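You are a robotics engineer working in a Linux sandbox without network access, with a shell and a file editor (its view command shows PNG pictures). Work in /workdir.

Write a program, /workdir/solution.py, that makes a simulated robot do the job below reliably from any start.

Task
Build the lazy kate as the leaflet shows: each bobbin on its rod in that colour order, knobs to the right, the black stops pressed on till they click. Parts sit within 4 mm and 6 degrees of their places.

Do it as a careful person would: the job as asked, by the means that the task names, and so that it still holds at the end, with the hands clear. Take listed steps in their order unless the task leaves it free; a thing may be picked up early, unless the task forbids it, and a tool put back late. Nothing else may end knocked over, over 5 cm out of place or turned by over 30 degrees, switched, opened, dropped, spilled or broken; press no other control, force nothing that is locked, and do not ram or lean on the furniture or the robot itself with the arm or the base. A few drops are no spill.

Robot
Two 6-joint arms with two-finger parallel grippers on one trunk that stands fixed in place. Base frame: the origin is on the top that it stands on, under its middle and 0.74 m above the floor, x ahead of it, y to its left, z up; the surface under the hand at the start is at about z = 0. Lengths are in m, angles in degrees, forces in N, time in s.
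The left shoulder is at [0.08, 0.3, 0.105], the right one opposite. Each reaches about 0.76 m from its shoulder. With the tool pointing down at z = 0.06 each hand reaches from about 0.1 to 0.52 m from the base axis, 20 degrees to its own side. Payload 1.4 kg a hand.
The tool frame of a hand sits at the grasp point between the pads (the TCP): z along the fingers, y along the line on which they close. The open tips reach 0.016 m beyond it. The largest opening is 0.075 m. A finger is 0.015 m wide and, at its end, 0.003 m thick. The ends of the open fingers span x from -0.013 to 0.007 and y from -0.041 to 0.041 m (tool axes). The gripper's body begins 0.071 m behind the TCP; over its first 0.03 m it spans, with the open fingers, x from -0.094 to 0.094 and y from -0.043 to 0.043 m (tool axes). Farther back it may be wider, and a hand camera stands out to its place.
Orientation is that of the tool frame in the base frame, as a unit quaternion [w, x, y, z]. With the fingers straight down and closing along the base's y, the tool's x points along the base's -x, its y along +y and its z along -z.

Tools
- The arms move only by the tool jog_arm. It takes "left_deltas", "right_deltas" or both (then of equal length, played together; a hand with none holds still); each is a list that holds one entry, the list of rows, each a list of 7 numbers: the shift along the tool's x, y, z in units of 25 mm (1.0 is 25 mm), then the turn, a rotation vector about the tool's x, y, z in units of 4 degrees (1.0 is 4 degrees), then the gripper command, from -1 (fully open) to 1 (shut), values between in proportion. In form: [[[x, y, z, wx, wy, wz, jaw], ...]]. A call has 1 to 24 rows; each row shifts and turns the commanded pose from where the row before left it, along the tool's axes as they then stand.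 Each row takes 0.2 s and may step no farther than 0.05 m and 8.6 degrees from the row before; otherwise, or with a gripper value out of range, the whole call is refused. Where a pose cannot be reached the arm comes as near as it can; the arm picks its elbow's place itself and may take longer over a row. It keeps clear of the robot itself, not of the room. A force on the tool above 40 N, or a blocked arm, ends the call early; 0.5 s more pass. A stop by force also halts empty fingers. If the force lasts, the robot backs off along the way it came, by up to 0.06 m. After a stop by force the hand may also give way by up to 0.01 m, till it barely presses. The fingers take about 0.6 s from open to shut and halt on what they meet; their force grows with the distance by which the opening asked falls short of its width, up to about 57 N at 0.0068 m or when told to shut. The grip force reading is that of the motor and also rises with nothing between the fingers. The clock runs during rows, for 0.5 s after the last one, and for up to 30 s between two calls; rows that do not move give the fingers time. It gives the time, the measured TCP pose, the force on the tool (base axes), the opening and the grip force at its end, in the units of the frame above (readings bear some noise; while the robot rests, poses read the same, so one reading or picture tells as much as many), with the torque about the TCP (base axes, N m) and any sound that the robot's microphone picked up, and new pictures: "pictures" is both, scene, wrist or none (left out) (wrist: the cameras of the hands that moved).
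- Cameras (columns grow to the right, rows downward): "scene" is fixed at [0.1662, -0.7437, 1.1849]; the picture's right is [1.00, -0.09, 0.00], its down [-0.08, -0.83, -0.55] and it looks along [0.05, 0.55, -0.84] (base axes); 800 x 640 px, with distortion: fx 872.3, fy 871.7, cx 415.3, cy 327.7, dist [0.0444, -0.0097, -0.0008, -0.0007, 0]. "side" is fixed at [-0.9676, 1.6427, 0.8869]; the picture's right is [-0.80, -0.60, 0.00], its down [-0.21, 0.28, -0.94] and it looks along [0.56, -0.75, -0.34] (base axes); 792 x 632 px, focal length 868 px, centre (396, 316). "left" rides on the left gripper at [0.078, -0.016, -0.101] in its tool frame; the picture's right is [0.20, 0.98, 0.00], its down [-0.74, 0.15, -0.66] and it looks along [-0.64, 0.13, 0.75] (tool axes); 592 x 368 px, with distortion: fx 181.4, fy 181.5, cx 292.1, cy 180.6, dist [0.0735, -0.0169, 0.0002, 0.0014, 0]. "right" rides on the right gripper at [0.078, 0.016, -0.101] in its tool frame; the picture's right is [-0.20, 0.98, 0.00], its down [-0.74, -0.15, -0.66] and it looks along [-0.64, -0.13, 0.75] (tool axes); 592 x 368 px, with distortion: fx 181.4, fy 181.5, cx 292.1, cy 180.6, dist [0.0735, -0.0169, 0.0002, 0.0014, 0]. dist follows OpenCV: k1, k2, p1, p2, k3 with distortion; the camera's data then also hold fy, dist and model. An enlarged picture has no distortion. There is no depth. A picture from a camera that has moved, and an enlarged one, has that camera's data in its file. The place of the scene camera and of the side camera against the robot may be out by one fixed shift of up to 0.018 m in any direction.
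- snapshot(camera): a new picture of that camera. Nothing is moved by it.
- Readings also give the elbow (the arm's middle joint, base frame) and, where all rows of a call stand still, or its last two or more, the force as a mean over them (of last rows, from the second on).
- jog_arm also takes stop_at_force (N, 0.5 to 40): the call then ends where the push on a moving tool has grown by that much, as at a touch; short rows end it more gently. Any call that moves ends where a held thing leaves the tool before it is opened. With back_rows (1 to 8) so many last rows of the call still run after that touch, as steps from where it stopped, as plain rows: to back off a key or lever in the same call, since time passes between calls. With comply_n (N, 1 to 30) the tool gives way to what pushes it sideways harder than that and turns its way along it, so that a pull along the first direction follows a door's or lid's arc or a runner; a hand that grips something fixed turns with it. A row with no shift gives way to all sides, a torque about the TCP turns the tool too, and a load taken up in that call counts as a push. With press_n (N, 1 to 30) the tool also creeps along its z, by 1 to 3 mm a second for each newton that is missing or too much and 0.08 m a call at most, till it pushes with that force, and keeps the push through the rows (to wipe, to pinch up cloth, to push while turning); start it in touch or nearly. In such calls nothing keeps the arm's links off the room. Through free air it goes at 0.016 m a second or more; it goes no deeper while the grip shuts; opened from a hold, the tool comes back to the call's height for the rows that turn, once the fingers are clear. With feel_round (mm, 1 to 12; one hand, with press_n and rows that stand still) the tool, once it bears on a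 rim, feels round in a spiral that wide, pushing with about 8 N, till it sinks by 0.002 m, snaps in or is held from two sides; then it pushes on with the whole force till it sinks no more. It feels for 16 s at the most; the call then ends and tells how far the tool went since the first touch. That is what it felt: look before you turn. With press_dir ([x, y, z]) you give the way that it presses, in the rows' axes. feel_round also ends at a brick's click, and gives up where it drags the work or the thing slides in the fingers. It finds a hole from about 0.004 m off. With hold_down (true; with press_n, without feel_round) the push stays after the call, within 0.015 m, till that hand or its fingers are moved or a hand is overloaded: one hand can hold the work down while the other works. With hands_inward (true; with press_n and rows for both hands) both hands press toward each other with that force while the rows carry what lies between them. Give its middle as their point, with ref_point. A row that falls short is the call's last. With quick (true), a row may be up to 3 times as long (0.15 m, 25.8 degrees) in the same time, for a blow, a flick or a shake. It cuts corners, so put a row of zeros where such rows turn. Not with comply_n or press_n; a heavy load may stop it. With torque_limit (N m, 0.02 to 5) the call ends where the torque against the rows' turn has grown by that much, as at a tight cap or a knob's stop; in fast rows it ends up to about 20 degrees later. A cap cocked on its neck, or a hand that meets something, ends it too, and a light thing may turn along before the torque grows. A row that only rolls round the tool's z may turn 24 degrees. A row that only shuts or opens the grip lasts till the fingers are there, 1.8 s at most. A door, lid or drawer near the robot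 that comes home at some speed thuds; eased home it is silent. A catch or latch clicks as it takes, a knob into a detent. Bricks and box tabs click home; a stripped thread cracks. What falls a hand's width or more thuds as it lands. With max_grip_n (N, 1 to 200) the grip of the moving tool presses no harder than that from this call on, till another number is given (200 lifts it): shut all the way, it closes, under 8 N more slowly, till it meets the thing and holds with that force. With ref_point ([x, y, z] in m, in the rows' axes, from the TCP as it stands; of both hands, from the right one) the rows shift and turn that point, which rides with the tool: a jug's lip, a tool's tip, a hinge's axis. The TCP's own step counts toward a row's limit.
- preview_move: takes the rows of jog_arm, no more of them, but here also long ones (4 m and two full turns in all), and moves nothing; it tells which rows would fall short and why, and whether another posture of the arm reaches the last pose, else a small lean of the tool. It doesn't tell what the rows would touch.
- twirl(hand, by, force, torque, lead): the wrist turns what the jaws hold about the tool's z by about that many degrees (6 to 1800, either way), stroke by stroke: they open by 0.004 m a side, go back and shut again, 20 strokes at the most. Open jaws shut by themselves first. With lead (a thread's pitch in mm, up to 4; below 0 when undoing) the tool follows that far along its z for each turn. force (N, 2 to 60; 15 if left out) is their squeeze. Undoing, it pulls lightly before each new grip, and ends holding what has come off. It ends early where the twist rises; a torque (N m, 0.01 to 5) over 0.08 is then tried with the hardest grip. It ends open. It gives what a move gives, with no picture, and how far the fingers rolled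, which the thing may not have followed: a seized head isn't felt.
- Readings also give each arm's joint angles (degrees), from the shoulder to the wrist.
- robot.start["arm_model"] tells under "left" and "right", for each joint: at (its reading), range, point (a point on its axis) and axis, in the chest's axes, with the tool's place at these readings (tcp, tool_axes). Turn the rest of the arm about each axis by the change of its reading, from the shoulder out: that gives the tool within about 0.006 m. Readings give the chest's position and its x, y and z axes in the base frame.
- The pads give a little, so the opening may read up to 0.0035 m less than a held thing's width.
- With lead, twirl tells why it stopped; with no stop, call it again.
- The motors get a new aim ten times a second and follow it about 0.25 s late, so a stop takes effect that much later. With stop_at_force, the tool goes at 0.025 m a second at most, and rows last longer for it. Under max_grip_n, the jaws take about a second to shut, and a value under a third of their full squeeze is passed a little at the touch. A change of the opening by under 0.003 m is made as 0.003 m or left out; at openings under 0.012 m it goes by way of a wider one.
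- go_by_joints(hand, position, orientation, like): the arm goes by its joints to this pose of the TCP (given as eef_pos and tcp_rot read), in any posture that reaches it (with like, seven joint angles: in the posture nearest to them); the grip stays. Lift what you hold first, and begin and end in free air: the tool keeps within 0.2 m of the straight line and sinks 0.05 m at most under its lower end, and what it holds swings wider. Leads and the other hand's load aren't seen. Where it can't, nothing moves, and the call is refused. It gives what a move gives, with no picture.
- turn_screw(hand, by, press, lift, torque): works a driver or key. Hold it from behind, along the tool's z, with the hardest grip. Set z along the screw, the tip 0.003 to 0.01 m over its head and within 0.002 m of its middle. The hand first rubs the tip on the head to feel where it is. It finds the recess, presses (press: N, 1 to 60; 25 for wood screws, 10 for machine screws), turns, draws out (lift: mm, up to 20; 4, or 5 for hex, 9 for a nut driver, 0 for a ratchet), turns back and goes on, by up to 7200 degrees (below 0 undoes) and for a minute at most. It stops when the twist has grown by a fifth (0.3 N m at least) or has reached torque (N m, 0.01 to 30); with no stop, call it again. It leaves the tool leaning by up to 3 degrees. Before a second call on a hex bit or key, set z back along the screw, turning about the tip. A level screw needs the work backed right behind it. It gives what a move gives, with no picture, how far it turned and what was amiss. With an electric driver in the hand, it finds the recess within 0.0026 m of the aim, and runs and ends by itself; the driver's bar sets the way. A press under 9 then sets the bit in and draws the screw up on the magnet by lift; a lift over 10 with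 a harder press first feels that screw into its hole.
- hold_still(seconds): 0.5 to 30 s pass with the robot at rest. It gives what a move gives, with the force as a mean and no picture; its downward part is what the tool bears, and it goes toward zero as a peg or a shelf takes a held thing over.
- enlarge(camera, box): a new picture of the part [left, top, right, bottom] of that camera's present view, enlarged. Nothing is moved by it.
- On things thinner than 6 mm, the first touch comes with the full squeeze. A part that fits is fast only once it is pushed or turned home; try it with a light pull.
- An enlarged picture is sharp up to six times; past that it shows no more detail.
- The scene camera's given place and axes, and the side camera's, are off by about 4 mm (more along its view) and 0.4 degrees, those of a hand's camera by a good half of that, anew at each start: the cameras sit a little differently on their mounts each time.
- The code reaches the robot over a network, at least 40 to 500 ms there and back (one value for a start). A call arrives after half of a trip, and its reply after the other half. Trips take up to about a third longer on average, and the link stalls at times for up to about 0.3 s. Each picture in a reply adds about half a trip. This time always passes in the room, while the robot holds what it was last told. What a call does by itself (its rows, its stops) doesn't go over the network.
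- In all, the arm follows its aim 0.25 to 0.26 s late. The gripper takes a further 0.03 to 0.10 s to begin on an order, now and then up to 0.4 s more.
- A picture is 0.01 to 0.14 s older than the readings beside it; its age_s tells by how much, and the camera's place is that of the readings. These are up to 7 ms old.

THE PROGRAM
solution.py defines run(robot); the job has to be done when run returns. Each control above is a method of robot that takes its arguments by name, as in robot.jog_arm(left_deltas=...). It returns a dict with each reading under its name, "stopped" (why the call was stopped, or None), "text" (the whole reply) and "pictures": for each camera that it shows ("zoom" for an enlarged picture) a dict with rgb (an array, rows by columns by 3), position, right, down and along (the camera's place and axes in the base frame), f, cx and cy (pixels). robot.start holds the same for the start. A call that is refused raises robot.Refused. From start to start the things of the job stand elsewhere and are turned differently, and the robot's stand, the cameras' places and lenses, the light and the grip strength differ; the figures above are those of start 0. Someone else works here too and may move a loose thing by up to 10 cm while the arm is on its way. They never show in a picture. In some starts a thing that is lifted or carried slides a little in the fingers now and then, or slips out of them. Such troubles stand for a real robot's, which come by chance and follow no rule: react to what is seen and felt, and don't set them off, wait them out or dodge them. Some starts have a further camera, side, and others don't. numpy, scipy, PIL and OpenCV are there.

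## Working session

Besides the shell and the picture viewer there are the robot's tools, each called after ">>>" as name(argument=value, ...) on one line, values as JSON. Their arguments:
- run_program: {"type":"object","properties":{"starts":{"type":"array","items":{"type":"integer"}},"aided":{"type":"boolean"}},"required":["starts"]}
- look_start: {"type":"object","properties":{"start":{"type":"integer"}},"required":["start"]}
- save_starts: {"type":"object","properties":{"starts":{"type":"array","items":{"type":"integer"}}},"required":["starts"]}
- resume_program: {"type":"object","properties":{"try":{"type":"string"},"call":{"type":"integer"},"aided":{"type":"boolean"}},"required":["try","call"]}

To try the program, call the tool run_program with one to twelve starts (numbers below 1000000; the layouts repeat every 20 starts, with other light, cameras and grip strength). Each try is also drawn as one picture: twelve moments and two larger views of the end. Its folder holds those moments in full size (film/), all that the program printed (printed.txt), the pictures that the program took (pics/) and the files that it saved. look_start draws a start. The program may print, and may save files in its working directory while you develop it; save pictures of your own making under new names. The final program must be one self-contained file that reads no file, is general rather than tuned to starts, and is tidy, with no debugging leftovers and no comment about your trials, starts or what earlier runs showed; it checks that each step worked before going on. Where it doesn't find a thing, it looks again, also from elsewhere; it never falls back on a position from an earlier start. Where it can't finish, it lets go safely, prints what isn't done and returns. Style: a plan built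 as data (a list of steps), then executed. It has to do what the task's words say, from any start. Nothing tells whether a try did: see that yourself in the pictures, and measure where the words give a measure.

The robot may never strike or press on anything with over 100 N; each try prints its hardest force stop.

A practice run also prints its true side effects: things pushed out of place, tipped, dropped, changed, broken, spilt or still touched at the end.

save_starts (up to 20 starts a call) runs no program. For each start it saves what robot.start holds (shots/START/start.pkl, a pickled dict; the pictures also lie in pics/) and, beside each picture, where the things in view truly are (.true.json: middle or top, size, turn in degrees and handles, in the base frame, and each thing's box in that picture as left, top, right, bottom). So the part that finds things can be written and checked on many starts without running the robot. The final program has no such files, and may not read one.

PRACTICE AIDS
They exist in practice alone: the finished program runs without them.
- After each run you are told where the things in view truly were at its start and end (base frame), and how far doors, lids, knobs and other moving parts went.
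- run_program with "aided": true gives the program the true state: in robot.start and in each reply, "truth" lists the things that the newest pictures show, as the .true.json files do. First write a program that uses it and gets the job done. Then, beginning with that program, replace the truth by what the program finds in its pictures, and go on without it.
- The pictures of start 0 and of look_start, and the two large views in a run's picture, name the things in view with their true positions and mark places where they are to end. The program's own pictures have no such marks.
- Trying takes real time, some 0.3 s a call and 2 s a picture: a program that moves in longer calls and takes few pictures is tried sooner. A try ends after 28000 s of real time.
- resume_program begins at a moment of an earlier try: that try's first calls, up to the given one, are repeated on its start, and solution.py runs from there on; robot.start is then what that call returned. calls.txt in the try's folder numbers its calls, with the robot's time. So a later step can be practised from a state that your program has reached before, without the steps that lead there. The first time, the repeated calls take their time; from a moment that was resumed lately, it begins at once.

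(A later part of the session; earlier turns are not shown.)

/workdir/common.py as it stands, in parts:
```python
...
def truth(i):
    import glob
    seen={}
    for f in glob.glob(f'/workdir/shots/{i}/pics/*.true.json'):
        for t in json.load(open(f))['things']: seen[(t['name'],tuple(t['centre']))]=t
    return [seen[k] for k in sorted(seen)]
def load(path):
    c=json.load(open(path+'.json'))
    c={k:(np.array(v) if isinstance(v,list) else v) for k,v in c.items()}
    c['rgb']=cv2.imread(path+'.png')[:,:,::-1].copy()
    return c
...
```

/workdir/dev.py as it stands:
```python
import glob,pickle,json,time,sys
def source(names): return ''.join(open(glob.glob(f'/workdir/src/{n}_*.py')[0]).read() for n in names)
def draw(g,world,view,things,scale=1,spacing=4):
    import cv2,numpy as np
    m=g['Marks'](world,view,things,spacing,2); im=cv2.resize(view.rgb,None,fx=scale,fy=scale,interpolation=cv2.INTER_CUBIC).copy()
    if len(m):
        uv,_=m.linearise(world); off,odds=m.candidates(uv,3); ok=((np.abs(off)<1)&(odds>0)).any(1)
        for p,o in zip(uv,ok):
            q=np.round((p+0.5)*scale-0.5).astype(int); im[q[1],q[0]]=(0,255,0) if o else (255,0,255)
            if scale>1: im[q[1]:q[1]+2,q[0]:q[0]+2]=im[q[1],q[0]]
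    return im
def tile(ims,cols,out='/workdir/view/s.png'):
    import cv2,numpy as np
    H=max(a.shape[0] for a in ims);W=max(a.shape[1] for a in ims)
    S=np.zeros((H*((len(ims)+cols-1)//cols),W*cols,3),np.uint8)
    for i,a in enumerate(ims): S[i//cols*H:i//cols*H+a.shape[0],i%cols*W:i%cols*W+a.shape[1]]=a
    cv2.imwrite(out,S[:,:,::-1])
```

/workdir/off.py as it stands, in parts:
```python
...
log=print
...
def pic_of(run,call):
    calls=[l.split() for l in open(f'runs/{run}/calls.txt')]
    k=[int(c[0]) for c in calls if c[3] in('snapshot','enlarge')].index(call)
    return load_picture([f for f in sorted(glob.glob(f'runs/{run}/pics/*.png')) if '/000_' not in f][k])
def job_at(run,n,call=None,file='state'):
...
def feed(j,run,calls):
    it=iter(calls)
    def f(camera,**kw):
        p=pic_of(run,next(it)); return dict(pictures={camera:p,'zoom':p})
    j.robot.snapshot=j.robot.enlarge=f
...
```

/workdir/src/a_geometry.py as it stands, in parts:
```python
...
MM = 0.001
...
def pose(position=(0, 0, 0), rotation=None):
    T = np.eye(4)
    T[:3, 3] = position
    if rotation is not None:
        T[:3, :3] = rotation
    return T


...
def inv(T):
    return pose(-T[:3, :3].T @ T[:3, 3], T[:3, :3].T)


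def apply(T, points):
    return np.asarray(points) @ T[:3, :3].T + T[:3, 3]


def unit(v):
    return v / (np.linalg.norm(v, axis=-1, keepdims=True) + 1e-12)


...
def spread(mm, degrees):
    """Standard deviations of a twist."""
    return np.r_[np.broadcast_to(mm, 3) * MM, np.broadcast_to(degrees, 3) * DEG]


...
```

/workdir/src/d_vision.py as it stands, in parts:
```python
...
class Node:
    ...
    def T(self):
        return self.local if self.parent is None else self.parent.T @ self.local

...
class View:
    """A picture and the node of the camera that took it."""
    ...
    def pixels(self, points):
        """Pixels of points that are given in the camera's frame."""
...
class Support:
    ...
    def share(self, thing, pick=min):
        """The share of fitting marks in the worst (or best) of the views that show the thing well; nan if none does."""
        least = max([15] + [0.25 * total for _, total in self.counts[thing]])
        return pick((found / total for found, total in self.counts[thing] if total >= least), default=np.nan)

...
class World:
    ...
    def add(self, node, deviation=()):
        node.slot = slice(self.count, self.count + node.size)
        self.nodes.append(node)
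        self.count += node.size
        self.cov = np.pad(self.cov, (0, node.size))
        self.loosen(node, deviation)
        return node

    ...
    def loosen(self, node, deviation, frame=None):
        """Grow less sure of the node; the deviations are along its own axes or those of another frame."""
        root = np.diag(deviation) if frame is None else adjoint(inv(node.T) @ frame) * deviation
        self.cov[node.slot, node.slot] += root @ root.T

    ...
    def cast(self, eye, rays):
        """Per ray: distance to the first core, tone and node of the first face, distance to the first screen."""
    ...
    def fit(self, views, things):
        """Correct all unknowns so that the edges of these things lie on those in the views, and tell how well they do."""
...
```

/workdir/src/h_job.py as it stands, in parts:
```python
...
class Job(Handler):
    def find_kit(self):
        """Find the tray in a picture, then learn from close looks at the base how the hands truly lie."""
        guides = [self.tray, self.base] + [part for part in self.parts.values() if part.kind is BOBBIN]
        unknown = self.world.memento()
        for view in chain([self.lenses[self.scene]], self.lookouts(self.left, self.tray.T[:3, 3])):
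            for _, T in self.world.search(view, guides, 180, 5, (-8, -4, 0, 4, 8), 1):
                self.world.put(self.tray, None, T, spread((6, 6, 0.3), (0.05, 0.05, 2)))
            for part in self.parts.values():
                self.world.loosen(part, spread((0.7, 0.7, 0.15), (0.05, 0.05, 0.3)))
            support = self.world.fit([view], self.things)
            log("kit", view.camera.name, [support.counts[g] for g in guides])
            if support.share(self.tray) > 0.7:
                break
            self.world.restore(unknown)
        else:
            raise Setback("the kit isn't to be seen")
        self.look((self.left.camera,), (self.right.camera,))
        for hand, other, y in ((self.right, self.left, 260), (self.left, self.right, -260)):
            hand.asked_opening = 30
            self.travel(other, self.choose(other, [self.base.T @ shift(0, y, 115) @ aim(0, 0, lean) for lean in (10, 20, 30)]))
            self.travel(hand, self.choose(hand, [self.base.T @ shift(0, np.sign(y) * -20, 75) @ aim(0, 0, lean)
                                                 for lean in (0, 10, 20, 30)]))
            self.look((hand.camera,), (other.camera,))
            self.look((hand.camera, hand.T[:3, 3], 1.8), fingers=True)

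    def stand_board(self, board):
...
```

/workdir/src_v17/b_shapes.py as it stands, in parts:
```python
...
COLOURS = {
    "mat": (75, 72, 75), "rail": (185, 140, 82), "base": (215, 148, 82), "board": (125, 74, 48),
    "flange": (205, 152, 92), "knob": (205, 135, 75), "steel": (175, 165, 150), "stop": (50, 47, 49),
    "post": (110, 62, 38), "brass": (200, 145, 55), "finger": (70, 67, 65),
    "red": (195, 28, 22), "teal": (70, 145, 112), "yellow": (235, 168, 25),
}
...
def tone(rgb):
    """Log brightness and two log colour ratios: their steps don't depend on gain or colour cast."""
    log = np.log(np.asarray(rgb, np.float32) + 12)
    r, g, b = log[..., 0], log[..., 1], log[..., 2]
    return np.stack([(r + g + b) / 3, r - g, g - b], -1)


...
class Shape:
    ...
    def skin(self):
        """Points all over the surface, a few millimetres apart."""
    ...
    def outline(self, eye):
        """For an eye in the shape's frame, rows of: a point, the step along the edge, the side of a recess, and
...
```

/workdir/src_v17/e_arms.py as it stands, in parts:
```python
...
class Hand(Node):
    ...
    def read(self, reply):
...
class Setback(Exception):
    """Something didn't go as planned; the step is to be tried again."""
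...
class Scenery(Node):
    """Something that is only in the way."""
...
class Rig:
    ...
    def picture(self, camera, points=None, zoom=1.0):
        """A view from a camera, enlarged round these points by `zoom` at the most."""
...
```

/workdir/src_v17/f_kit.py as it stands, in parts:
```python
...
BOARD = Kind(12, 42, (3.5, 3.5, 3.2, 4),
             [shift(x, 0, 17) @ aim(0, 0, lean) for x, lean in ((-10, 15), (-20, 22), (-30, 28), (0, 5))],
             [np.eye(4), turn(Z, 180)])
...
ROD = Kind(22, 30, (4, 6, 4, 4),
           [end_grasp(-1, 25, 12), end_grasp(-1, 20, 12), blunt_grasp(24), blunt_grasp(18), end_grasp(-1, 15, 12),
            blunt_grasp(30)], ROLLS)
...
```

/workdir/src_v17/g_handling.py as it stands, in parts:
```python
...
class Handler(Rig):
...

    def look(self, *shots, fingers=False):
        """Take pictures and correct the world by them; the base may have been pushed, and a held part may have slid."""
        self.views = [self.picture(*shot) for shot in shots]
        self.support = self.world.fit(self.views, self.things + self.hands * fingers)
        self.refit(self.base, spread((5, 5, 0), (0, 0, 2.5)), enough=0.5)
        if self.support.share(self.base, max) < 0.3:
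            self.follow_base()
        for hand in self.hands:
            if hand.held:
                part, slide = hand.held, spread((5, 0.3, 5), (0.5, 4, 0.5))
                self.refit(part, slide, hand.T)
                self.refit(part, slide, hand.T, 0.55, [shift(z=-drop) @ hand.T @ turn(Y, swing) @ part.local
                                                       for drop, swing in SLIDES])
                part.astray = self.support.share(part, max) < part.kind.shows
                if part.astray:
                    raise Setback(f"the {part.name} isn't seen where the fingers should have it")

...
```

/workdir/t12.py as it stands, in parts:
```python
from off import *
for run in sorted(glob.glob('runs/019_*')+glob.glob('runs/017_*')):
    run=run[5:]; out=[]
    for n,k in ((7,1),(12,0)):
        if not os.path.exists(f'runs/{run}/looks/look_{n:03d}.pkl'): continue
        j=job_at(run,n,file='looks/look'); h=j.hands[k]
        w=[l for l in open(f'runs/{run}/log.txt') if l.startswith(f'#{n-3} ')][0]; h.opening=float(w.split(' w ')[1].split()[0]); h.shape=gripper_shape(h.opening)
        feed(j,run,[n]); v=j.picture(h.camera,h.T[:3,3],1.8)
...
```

```bash
cd /workdir && grep -h "DROP\|SURVEY\|FAILED" runs/019_start122/log.txt | cut -c1-120; python3 - <<'EOF'
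import pickle
t=pickle.load(open('/workdir/runs/019_start122/truth.pkl','rb'))
k=sorted(t)[-1]
for x in t[k]: print({a:b for a,b in x.items() if a not in('box',)})
EOF
cat sheet.py
```

```text
DROP far rod right 22 [ 401.1 -213.    57.3] 0.87
SURVEY far rod 25
SURVEY far rod 28
DROP teal bobbin left 40 [359.2 123.2 120.1] 0.34
SURVEY teal bobbin 43
SURVEY teal bobbin 46
DROP post left 56 [234.2  16.6  69.7] 0.79
SURVEY post 59
SURVEY post 62
DROP right board left 70 [388.6  95.6 107.2] 0.61
SURVEY right board 73
SURVEY right board 76
DROP left board left 85 [364.3 305.6 107.9] 0.33
SURVEY left board 88
SURVEY left board 91
{'name': 'kate side board', 'centre': [0.385, 0.096, 0.026], 'size': [0.012, 0.2, 0.062], 'yaw': 90.0, 'tilt': 114, 'foot_top_z': [0.008, 0.044]}
{'name': 'kate side board', 'centre': [0.336, 0.367, 0.039], 'size': [0.012, 0.2, 0.062], 'yaw': -91.0, 'tilt': 0, 'foot_top_z': [0.008, 0.07]}
{'name': 'red plying bobbin', 'centre': [0.411, 0.171, 0.035], 'size': [0.054, 0.054, 0.085], 'yaw': 0.0, 'tilt': 90, 'foot_top_z': [0.003, 0.066]}
{'name': 'bobbin rod', 'centre': [0.374, -0.197, 0.026], 'size': [0.022, 0.022, 0.153], 'yaw': 39.0, 'tilt': 102, 'foot_top_z': [-0.003, 0.056]}
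{'name': 'yellow plying bobbin', 'centre': [0.223, 0.17, 0.035], 'size': [0.054, 0.054, 0.085], 'yaw': -180.0, 'tilt': 90, 'foot_top_z': [0.005, 0.066]}
{'name': 'bobbin rod', 'centre': [0.315, -0.307, 0.027], 'size': [0.022, 0.022, 0.153], 'yaw': 179.0, 'tilt': 90, 'foot_top_z': [0.013, 0.04]}
{'name': 'teal plying bobbin', 'centre': [0.277, 0.17, 0.034], 'size': [0.054, 0.054, 0.085], 'yaw': 180.0, 'tilt': 90, 'foot_top_z': [0.001, 0.067]}
{'name': 'bobbin rod', 'centre': [0.39, -0.307, 0.027], 'size': [0.022, 0.022, 0.153], 'yaw': 179.0, 'tilt': 90, 'foot_top_z': [0.013, 0.04]}
{'name': 'yarn guide post', 'centre': [0.241, 0.055, 0.031], 'size': [0.019, 0.012, 0.088], 'yaw': -77.0, 'tilt': 78, 'foot_top_z': [0.011, 0.051]}
{'name': 'rod stop', 'centre': [0.219, 0.27, 0.019], 'size': [0.022, 0.022, 0.02], 'yaw': 0.0, 'tilt': 90, 'foot_top_z': [0.006, 0.032]}
{'name': 'rod stop', 'centre': [0.274, 0.27, 0.019], 'size': [0.022, 0.022, 0.02], 'yaw': 0.0, 'tilt': 90, 'foot_top_z': [0.006, 0.032]}
{'name': 'rod stop', 'centre': [0.329, 0.27, 0.019], 'size': [0.022, 0.022, 0.02], 'yaw': 0.0, 'tilt': 90, 'foot_top_z': [0.006, 0.032]}
{'name': 'lazy kate base', 'centre': [0.315, 0.005, 0.018], 'size': [0.144, 0.248, 0.02], 'yaw': -90.0, 'tilt': 0, 'foot_top_z': [0.008, 0.028]}
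{'name': 'lazy kate kit board', 'centre': [0.317, 0.005, 0.014], 'size': [0.86, 0.29, 0.028], 'yaw': -90.0, 'tilt': 0, 'foot_top_z': [0.0, 0.028]}
{'name': 'cream napkin', 'centre': [0.327, -0.542, 0.022], 'corners': [[0.392, -0.452, 0.001], [0.25, -0.468, 0.003], [0.294, -0.661, 0.013], [0.402, -0.613, 0.006]], 'top_z': 0.069, 'own_corners': [[0.408, -0.472, 0.001], [0.369, -0.593, 0.001], [0.342, -0.657, 0.001], [0.297, -0.487, 0.045]], 'lies_open': 0.24}
{'name': 'yellow t-shirt', 'centre': [0.286, 0.58, 0.032], 'corners': [[0.33, 0.679, 0.002], [0.186, 0.509, 0.004], [0.235, 0.479, 0.004], [0.403, 0.627, 0.008]], 'top_z': 0.111, 'own_corners': [[0.29, 0.501, 0.001], [0.282, 0.573, 0.001], [0.384, 0.629, 0.001], [0.209, 0.525, 0.001]], 'lies_open': 0.2, 'neck': [0.308, 0.664, 0.005]}
import sys,cv2,numpy as np,glob
def sheet(files,out,cols=3,w=None):
    ims=[]
    for f in files:
        a=cv2.imread(f)
        if w: a=cv2.resize(a,(w,int(a.shape[0]*w/a.shape[1])),interpolation=cv2.INTER_AREA)
        cv2.putText(a,f.split('/')[-1][:-4],(3,14),0,0.5,(0,255,0),1); ims.append(a)
    H=max(a.shape[0] for a in ims);W=max(a.shape[1] for a in ims)
    S=np.zeros((H*((len(ims)+cols-1)//cols),W*cols,3),np.uint8)
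    for i,a in enumerate(ims): S[i//cols*H:i//cols*H+a.shape[0],i%cols*W:i%cols*W+a.shape[1]]=a
    cv2.imwrite(out,S)
if __name__=='__main__':
    d=sys.argv[1]; cols=int(sys.argv[2])
    sheet([sorted(glob.glob(f'{d}/{n}*.png'))[0] for n in sys.argv[3:]],'/workdir/view/s.png',cols)
```

```bash
cd /workdir && python3 - <<'EOF'
p='src/h_job.py'; s=open(p).read()
s=s.replace("""            self.look((hand.camera, hand.T[:3, 3], 1.8), fingers=True)
""","""            self.world.loosen(hand.camera, spread(2, 0))
            if not self.world.fit([self.picture(hand.camera, hand.T[:3, 3], 1.8)], [hand]).share(hand) > 0.6:
                raise Setback(f"the {hand.name} camera doesn't show its fingers")
""")
open(p,'w').write(s)
p='src/g_handling.py'; s=open(p).read()
s=s.replace("def look(self, *shots, fingers=False):","def look(self, *shots):").replace("self.things + self.hands * fingers","self.things")
open(p,'w').write(s)
EOF
cat > drops.py <<'EOF'
from off import *
def cases():
    for run in sorted(glob.glob('runs/019_*')):
        run=run[5:]; L=[l.split() for l in open(f'runs/{run}/log.txt') if l.startswith(('DROP','SURVEY'))]
        txt=[l for l in open(f'runs/{run}/log.txt') if l.startswith(('DROP','SURVEY'))]
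        for k,l in enumerate(txt):
            if l.startswith('DROP') and k+2<len(txt) and txt[k+2].startswith('SURVEY'):
                name=l[5:l.index(' left ' if ' left ' in l[6:] else ' right ',6)]
                middle=np.array(l[l.index('[')+1:l.index(']')].split(),float)*MM
                yield run,name,middle,[int(t.split()[-1]) for t in txt[k+1:k+3]]
if __name__=='__main__':
    ims=[]
    for run,name,middle,calls in cases():
        if sys.argv[1] in name:
            a=pic_of(run,calls[1])['rgb']; a=cv2.resize(a,(400,320),interpolation=cv2.INTER_AREA); cv2.putText(a,run[9:]+' '+name,(3,14),0,0.5,(0,255,0),1); ims.append(a)
    from dev import tile; tile(ims,int(sys.argv[2]))
EOF
python3 drops.py board 5
```

```text
(no output)
```

View /workdir/view/s.png

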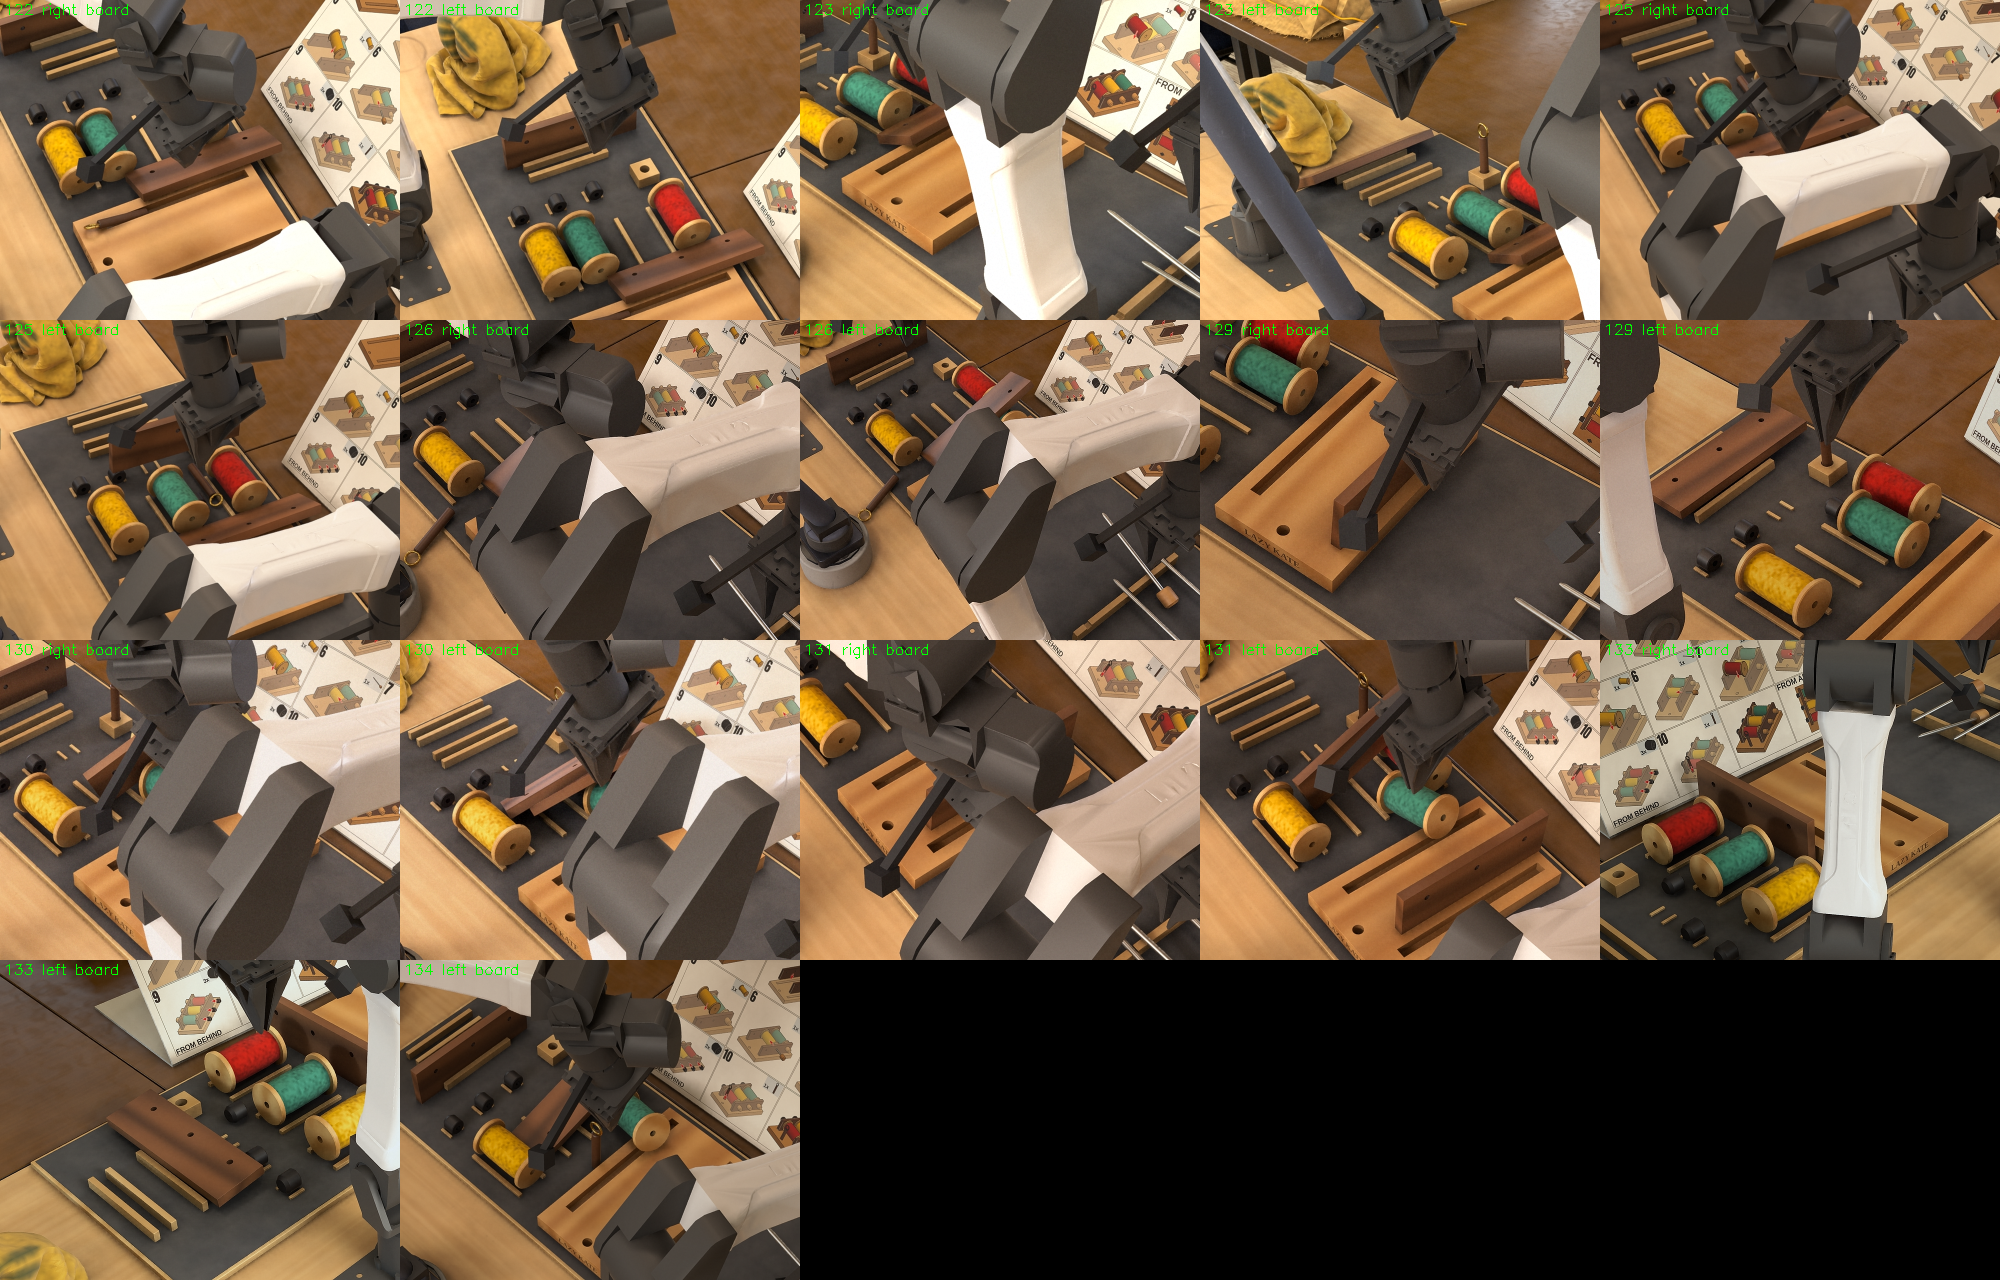

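```bash
cd /workdir && cat > t13.py <<'EOF'
from drops import *
from dev import tile
ims=[]
for run,name,middle,calls in cases():
    if sys.argv[1] in name:
        for c in calls:
            a=pic_of(run,c-1)['rgb'][:260,76:516].copy(); cv2.putText(a,run[9:]+' '+name,(3,14),0,0.5,(0,255,0),1); ims.append(a)
tile(ims[:int(sys.argv[3])],int(sys.argv[2]))
EOF
python3 t13.py board 4 20
```

```text
(no output)
```

View /workdir/view/s.png

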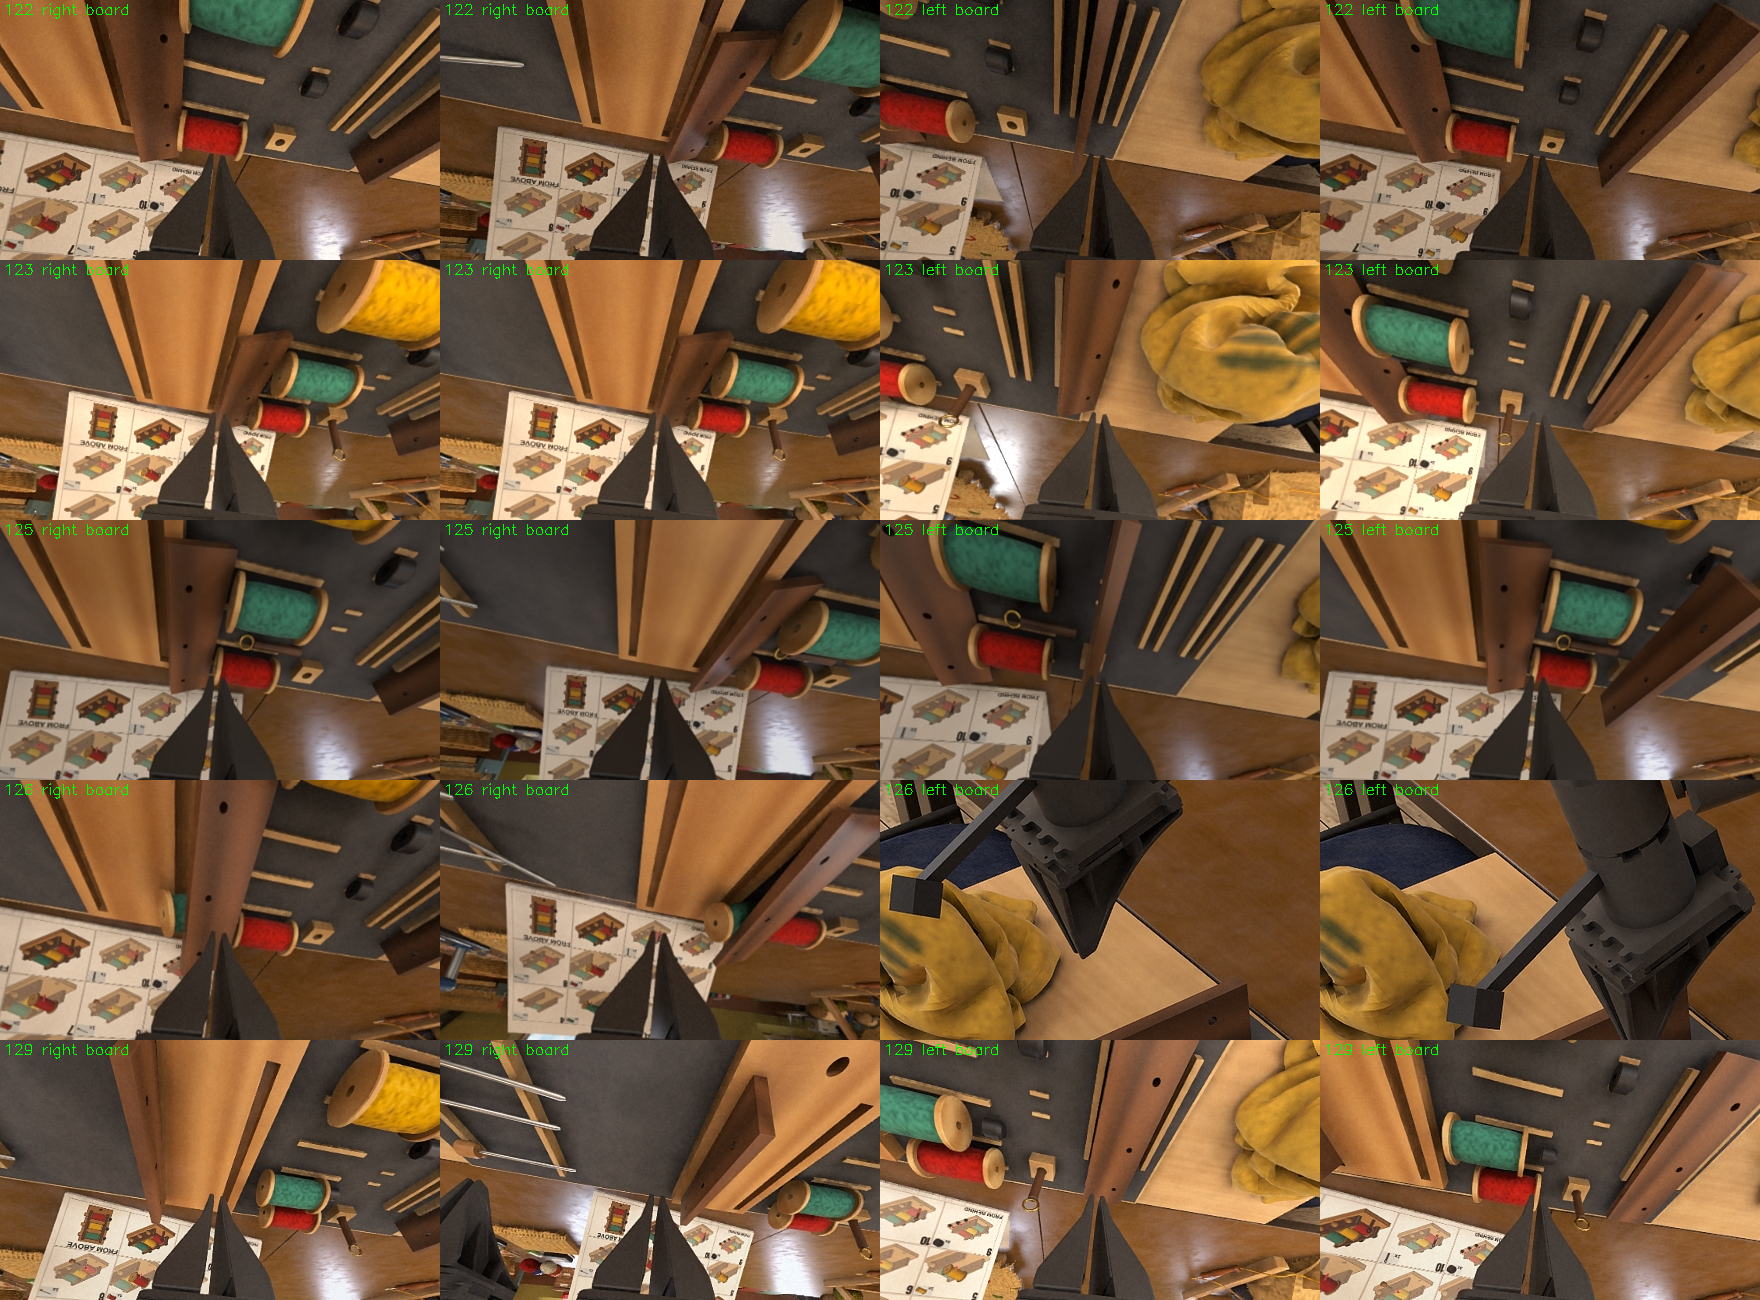

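```bash
cd /workdir && cat > t14.py <<'EOF'
from drops import *
from scipy.ndimage import gaussian_filter
from dev import tile
def patches(shape,count=150):
    points=shape.skin[np.random.default_rng(0).permutation(len(shape.skin))[:count]]
    heights=[planes[:,:3]@points.T+planes[:,3:] for planes,*_ in shape.solids]
    owner=np.argmin([np.abs(h.max(0)) for h in heights],0)
    normals=np.array([shape.solids[o][0][heights[o][:,k].argmax(),:3] for k,o in enumerate(owner)])
    return points,normals,[shape.solids[o][3] for o in owner]
class Evidence:
    def __init__(s,world,view,materials):
        s.view=view; s.camera=view.camera.T; s.step=STEP
        v,u=np.mgrid[:view.extent[1]:STEP,:view.extent[0]:STEP]
        rays=unit(np.c_[(np.c_[u.ravel(),v.ravel()]-view.centre)/view.focus,np.ones(u.size)])
        core,look,_,screened=world.cast(s.camera[:3,3],rays@s.camera[:3,:3].T)
        s.depth=np.minimum(core,screened).reshape(u.shape)
        tones=tone(view.smooth[v,u]).reshape(-1,3)
        tones-=np.nanmedian((tones-look)[screened>core],0)
        size=np.array([0.08,0.04,0.04]); cells=tuple(((tones-tones.min(0))/size).astype(int).T)
        classes=np.nan_to_num(look[:,1]).round(3); usual=np.zeros(len(tones))
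        for c in np.unique(classes):
            mine=(classes==c)&~(screened<core); counts=np.zeros(np.max(cells,1)+1); np.add.at(counts,tuple(a[mine] for a in cells),1)
            usual[mine]=gaussian_filter(counts,0.8)[cells][mine]/max(mine.sum(),1)/size.prod()
        s.maps=[]
        for m in materials:
            w=np.array(WID.get(m,WID[None])); own=np.exp(-0.5*np.sum(((tones-tone(COLOURS[m])-np.array(OFF.get(m,(-0.15,0,0))))/w)**2,1))/w.prod()/15.7
            s.maps.append(np.clip(np.log((own+0.05)/(usual+0.05)),-CL,CL).reshape(u.shape))
        s.maps=np.array(s.maps,np.float32); s.tones=tones; s.look=look
    def score(s,R,t,points,normals,kinds,maps):
        C=s.camera; Rc=(C[:3,:3].T@R).astype(np.float32); p=points.astype(np.float32)@Rc.transpose(0,2,1)+((t-C[:3,3])@C[:3,:3]).astype(np.float32)[:,None]
        n=normals.astype(np.float32)@Rc.transpose(0,2,1); d=np.sqrt(np.einsum('ijk,ijk->ij',p,p))
        w=np.maximum(-np.einsum('ijk,ijk->ij',p,n)/d,0)
        uv=(p[...,:2]/np.maximum(p[...,2:],1e-3)*s.view.focus.astype(np.float32)+s.view.centre.astype(np.float32))/STEP+0.5
        ij=np.clip(uv,0,np.array(s.depth.shape[::-1],np.float32)-1).astype(np.int32); u,v=ij[...,0],ij[...,1]
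        ok=(u>0)&(v>0)&(u<s.depth.shape[1]-1)&(v<s.depth.shape[0]-1)&(d<s.depth[v,u]+0.006)
        return np.sum(w*ok*maps[kinds,v,u],1)
STEP=2; CL=2
WID={None:(0.33,0.11,0.1),'steel':(0.55,0.1,0.1),'stop':(0.35,0.07,0.07)}; OFF={}
def locate(part,evs,middle,rng,keep=6):
    points,normals,mats=patches(part.shape); names=sorted(set(mats)); kinds=np.array([names.index(m) for m in mats])
    centre=points.mean(0); points=points-centre; radius=np.linalg.norm(points,axis=1).max()
    def score(R,t,few=None):
        out=[]
        for k in range(0,len(R),2000):
            r,q=R[k:k+2000],t[k:k+2000]
            low=(r[:,2]@points.T).min(1)+q[:,2]
            out.append(sum(e.score(r,q,points[:few],normals[:few],kinds[:few],e.maps) for e in evs)-np.maximum(-low,0)/MM*1-np.maximum(low-0.03,0)/MM*0.1)
        return np.concatenate(out)
    N=60000
    ang=np.c_[rng.uniform(-180,180,N),rng.choice([0,90],N)*(part.kind is not BOARD and part.kind is not ROD)+rng.normal(0,10,N),rng.uniform(-180,180,N)]
    R=Rotation.from_euler('ZYX' if part.kind is BOARD else 'ZXY' if part.round else 'ZYZ',ang,degrees=True).as_matrix()
    t=np.c_[middle[:2]+rng.normal(0,0.07,(N,2)),-(R[:,2]@points.T).min(1)+0.005+rng.exponential(0.015,N)]
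    sc=score(R,t,50)
    for count,mm in ((400,10),(200,7),(100,5),(50,3),(25,2)):
        order=np.argsort(-sc); _,first=np.unique(np.round(t[order]/0.008),axis=0,return_index=True); best=order[np.sort(first)][:count]
        R,t=R[best],t[best]; n=len(R)
        for _ in range(6):
            K=12; amp=rng.random((n,K,1))*(rng.random((n,K,6))<0.6)*rng.normal(size=(n,K,6))*mm*MM*1.5; amp[:,0]=0
            lever=np.maximum([np.linalg.norm(np.delete(points,a,1),axis=1).max() for a in range(3)],0.012)
            R2=(R[:,None]@Rotation.from_rotvec((amp[...,3:]/lever).reshape(-1,3)).as_matrix().reshape(n,K,3,3)); t2=t[:,None]+amp[...,:3]
            s2=score(R2.reshape(-1,3,3),t2.reshape(-1,3)).reshape(n,K); b=s2.argmax(1); i=np.arange(n)
            R,t,sc=R2[i,b],t2[i,b],s2[i,b]
    out=[]
    for k in np.argsort(-sc):
        if all(np.linalg.norm(t[k]-q)>0.012 for _,_,q in out): out.append((sc[k],pose(t[k]-R[k]@centre,R[k]),t[k]))
    return out[:keep]
def undist(p):
    if p.get('dist') is None: return p
    K=np.array([[p['f'],0,p['cx']-0.5],[0,p.get('fy',p['f']),p['cy']-0.5],[0,0,1]]); K2=K.copy(); K2[0,0]*=1.5; K2[1,1]*=1.5; K2[1,2]+=70
    q=dict(p); q['rgb']=cv2.undistort(p['rgb'],K,np.array(p['dist']),None,K2); q['dist']=None; q['f']=K2[0,0]; q['fy']=K2[1,1]; q['cy']=K2[1,2]+0.5; return q
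if __name__=='__main__':
  ims=[]
  for run,name,middle,calls in cases():
    if sys.argv[1] not in name: continue
    try:
        evs=[]; t0=time.time()
        for c in calls:
            j=job_at(run,c,file='looks/look'); part=j.parts[name]; h=j.right if 'rod' in name else j.left
            feed(j,run,[c-1,c]); j.views=[j.picture(h.camera),j.picture(j.scene)]; j.world.fit(j.views,j.things)
            mats=sorted(set(patches(part.shape)[2]))
            evs.append(Evidence(j.world,View(undist(pic_of(run,c-1)),Scenery('c',h.camera.T)),mats))
        evs.append(Evidence(j.world,View(pic_of(run,c),Scenery('c',j.scene.T)),mats))
    except Exception as e: print(run,name,'skip',repr(e)); continue
    t1=time.time(); found=locate(part,evs,middle,np.random.default_rng(0))
    tr=pickle.load(open(f'runs/{run}/truth.pkl','rb')); last=name.split()[-1]
    T=[x for k in (calls[0]-1,calls[0],calls[1]-1,calls[1]) for x in tr.get(k,[]) if x['name'].endswith(last) and 'kit' not in x['name']]
    o=''
    for sc,P,_ in found[:4]:
        lo,hi=part.shape.skin.min(0),part.shape.skin.max(0); c=apply(P,(lo+hi)/2); x=min(T,key=lambda x:np.linalg.norm(x['centre']-c))
        o+=f" | {sc:.0f} d={np.linalg.norm(x['centre']-c)/MM:.0f} tilt {np.degrees(np.arccos(P[2,2 if not part.round else 1])):.0f}/{x['tilt']}"
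    print(run,name,f'{t1-t0:.0f}+{time.time()-t1:.0f}s',o,flush=True)
    for e in evs:
        a=cv2.resize(e.view.rgb,e.depth.shape[::-1],interpolation=cv2.INTER_AREA); b=cv2.cvtColor((e.maps.max(0)*60+128).astype(np.uint8),cv2.COLOR_GRAY2RGB)
        for q in (e.view.pixels(apply(inv(e.camera)@found[0][1],part.shape.outline(apply(inv(found[0][1]),e.camera[:3,3]))[:,:3]))/STEP).round().astype(int):
            if 0<=q[0]<a.shape[1] and 0<=q[1]<a.shape[0]: a[q[1],q[0]]=(0,255,0)
        ims+=[cv2.resize(x,(296,x.shape[0]*296//x.shape[1]))[:184] for x in (a,b)]
  tile(ims[:54],6)
EOF
export OMP_NUM_THREADS=1 OPENBLAS_NUM_THREADS=1; timeout 570 python3 t14.py board
```

```text
019_start122 right board 4+3s  | 3 d=100 tilt 90/114 | 3 d=157 tilt 42/114 | 2 d=162 tilt 139/114 | 2 d=189 tilt 41/114
019_start122 left board 2+3s  | 0 d=281 tilt 15/0 | 0 d=262 tilt 42/0 | 0 d=226 tilt 169/0 | 0 d=267 tilt 26/0
019_start123 right board 2+3s  | 28 d=35 tilt 75/113 | 22 d=73 tilt 86/113 | 22 d=50 tilt 99/113 | 22 d=81 tilt 79/113
019_start123 left board 2+3s  | 8 d=197 tilt 25/119 | 7 d=181 tilt 25/119 | 7 d=155 tilt 20/119 | 7 d=140 tilt 145/119
019_start125 right board 3+3s  | 2 d=224 tilt 9/65 | 1 d=68 tilt 95/65 | 1 d=255 tilt 20/65 | 1 d=145 tilt 88/65
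019_start125 left board 2+3s  | 2 d=173 tilt 93/65 | 1 d=87 tilt 139/1 | 0 d=163 tilt 93/65 | 0 d=238 tilt 20/65
019_start126 right board 3+3s  | 8 d=226 tilt 155/68 | 2 d=156 tilt 90/68 | 2 d=146 tilt 93/68 | 2 d=183 tilt 46/68
019_start126 left board skip FileNotFoundError(2, 'No such file or directory')
019_start129 right board 3+3s  | 3 d=197 tilt 28/4 | 3 d=108 tilt 88/4 | 3 d=246 tilt 73/4 | 1 d=212 tilt 16/4
019_start129 left board 2+2s  | 4 d=218 tilt 134/90 | 4 d=162 tilt 111/90 | 4 d=180 tilt 106/90 | 4 d=171 tilt 122/90
019_start130 right board 3+3s  | 2 d=257 tilt 139/25 | 2 d=228 tilt 33/25 | 2 d=243 tilt 110/25 | 2 d=220 tilt 142/25
019_start130 left board 3+3s  | 4 d=196 tilt 41/63 | 4 d=228 tilt 39/63 | 3 d=173 tilt 39/63 | 2 d=266 tilt 18/63
019_start131 right board 3+3s  | 3 d=302 tilt 53/0 | 2 d=271 tilt 146/0 | 1 d=87 tilt 98/0 | 1 d=238 tilt 18/0
019_start131 left board 2+3s  | 7 d=36 tilt 5/20 | 6 d=143 tilt 40/0 | 1 d=120 tilt 41/20 | 1 d=145 tilt 119/0
019_start133 right board 3+2s  | 11 d=69 tilt 53/0 | 5 d=91 tilt 86/0 | 3 d=91 tilt 93/0 | 2 d=202 tilt 36/0
019_start133 left board skip FileNotFoundError(2, 'No such file or directory')
019_start134 left board 2+2s  | 3 d=210 tilt 91/90 | 2 d=299 tilt 152/90 | 2 d=225 tilt 92/90 | 2 d=295 tilt 136/90
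```

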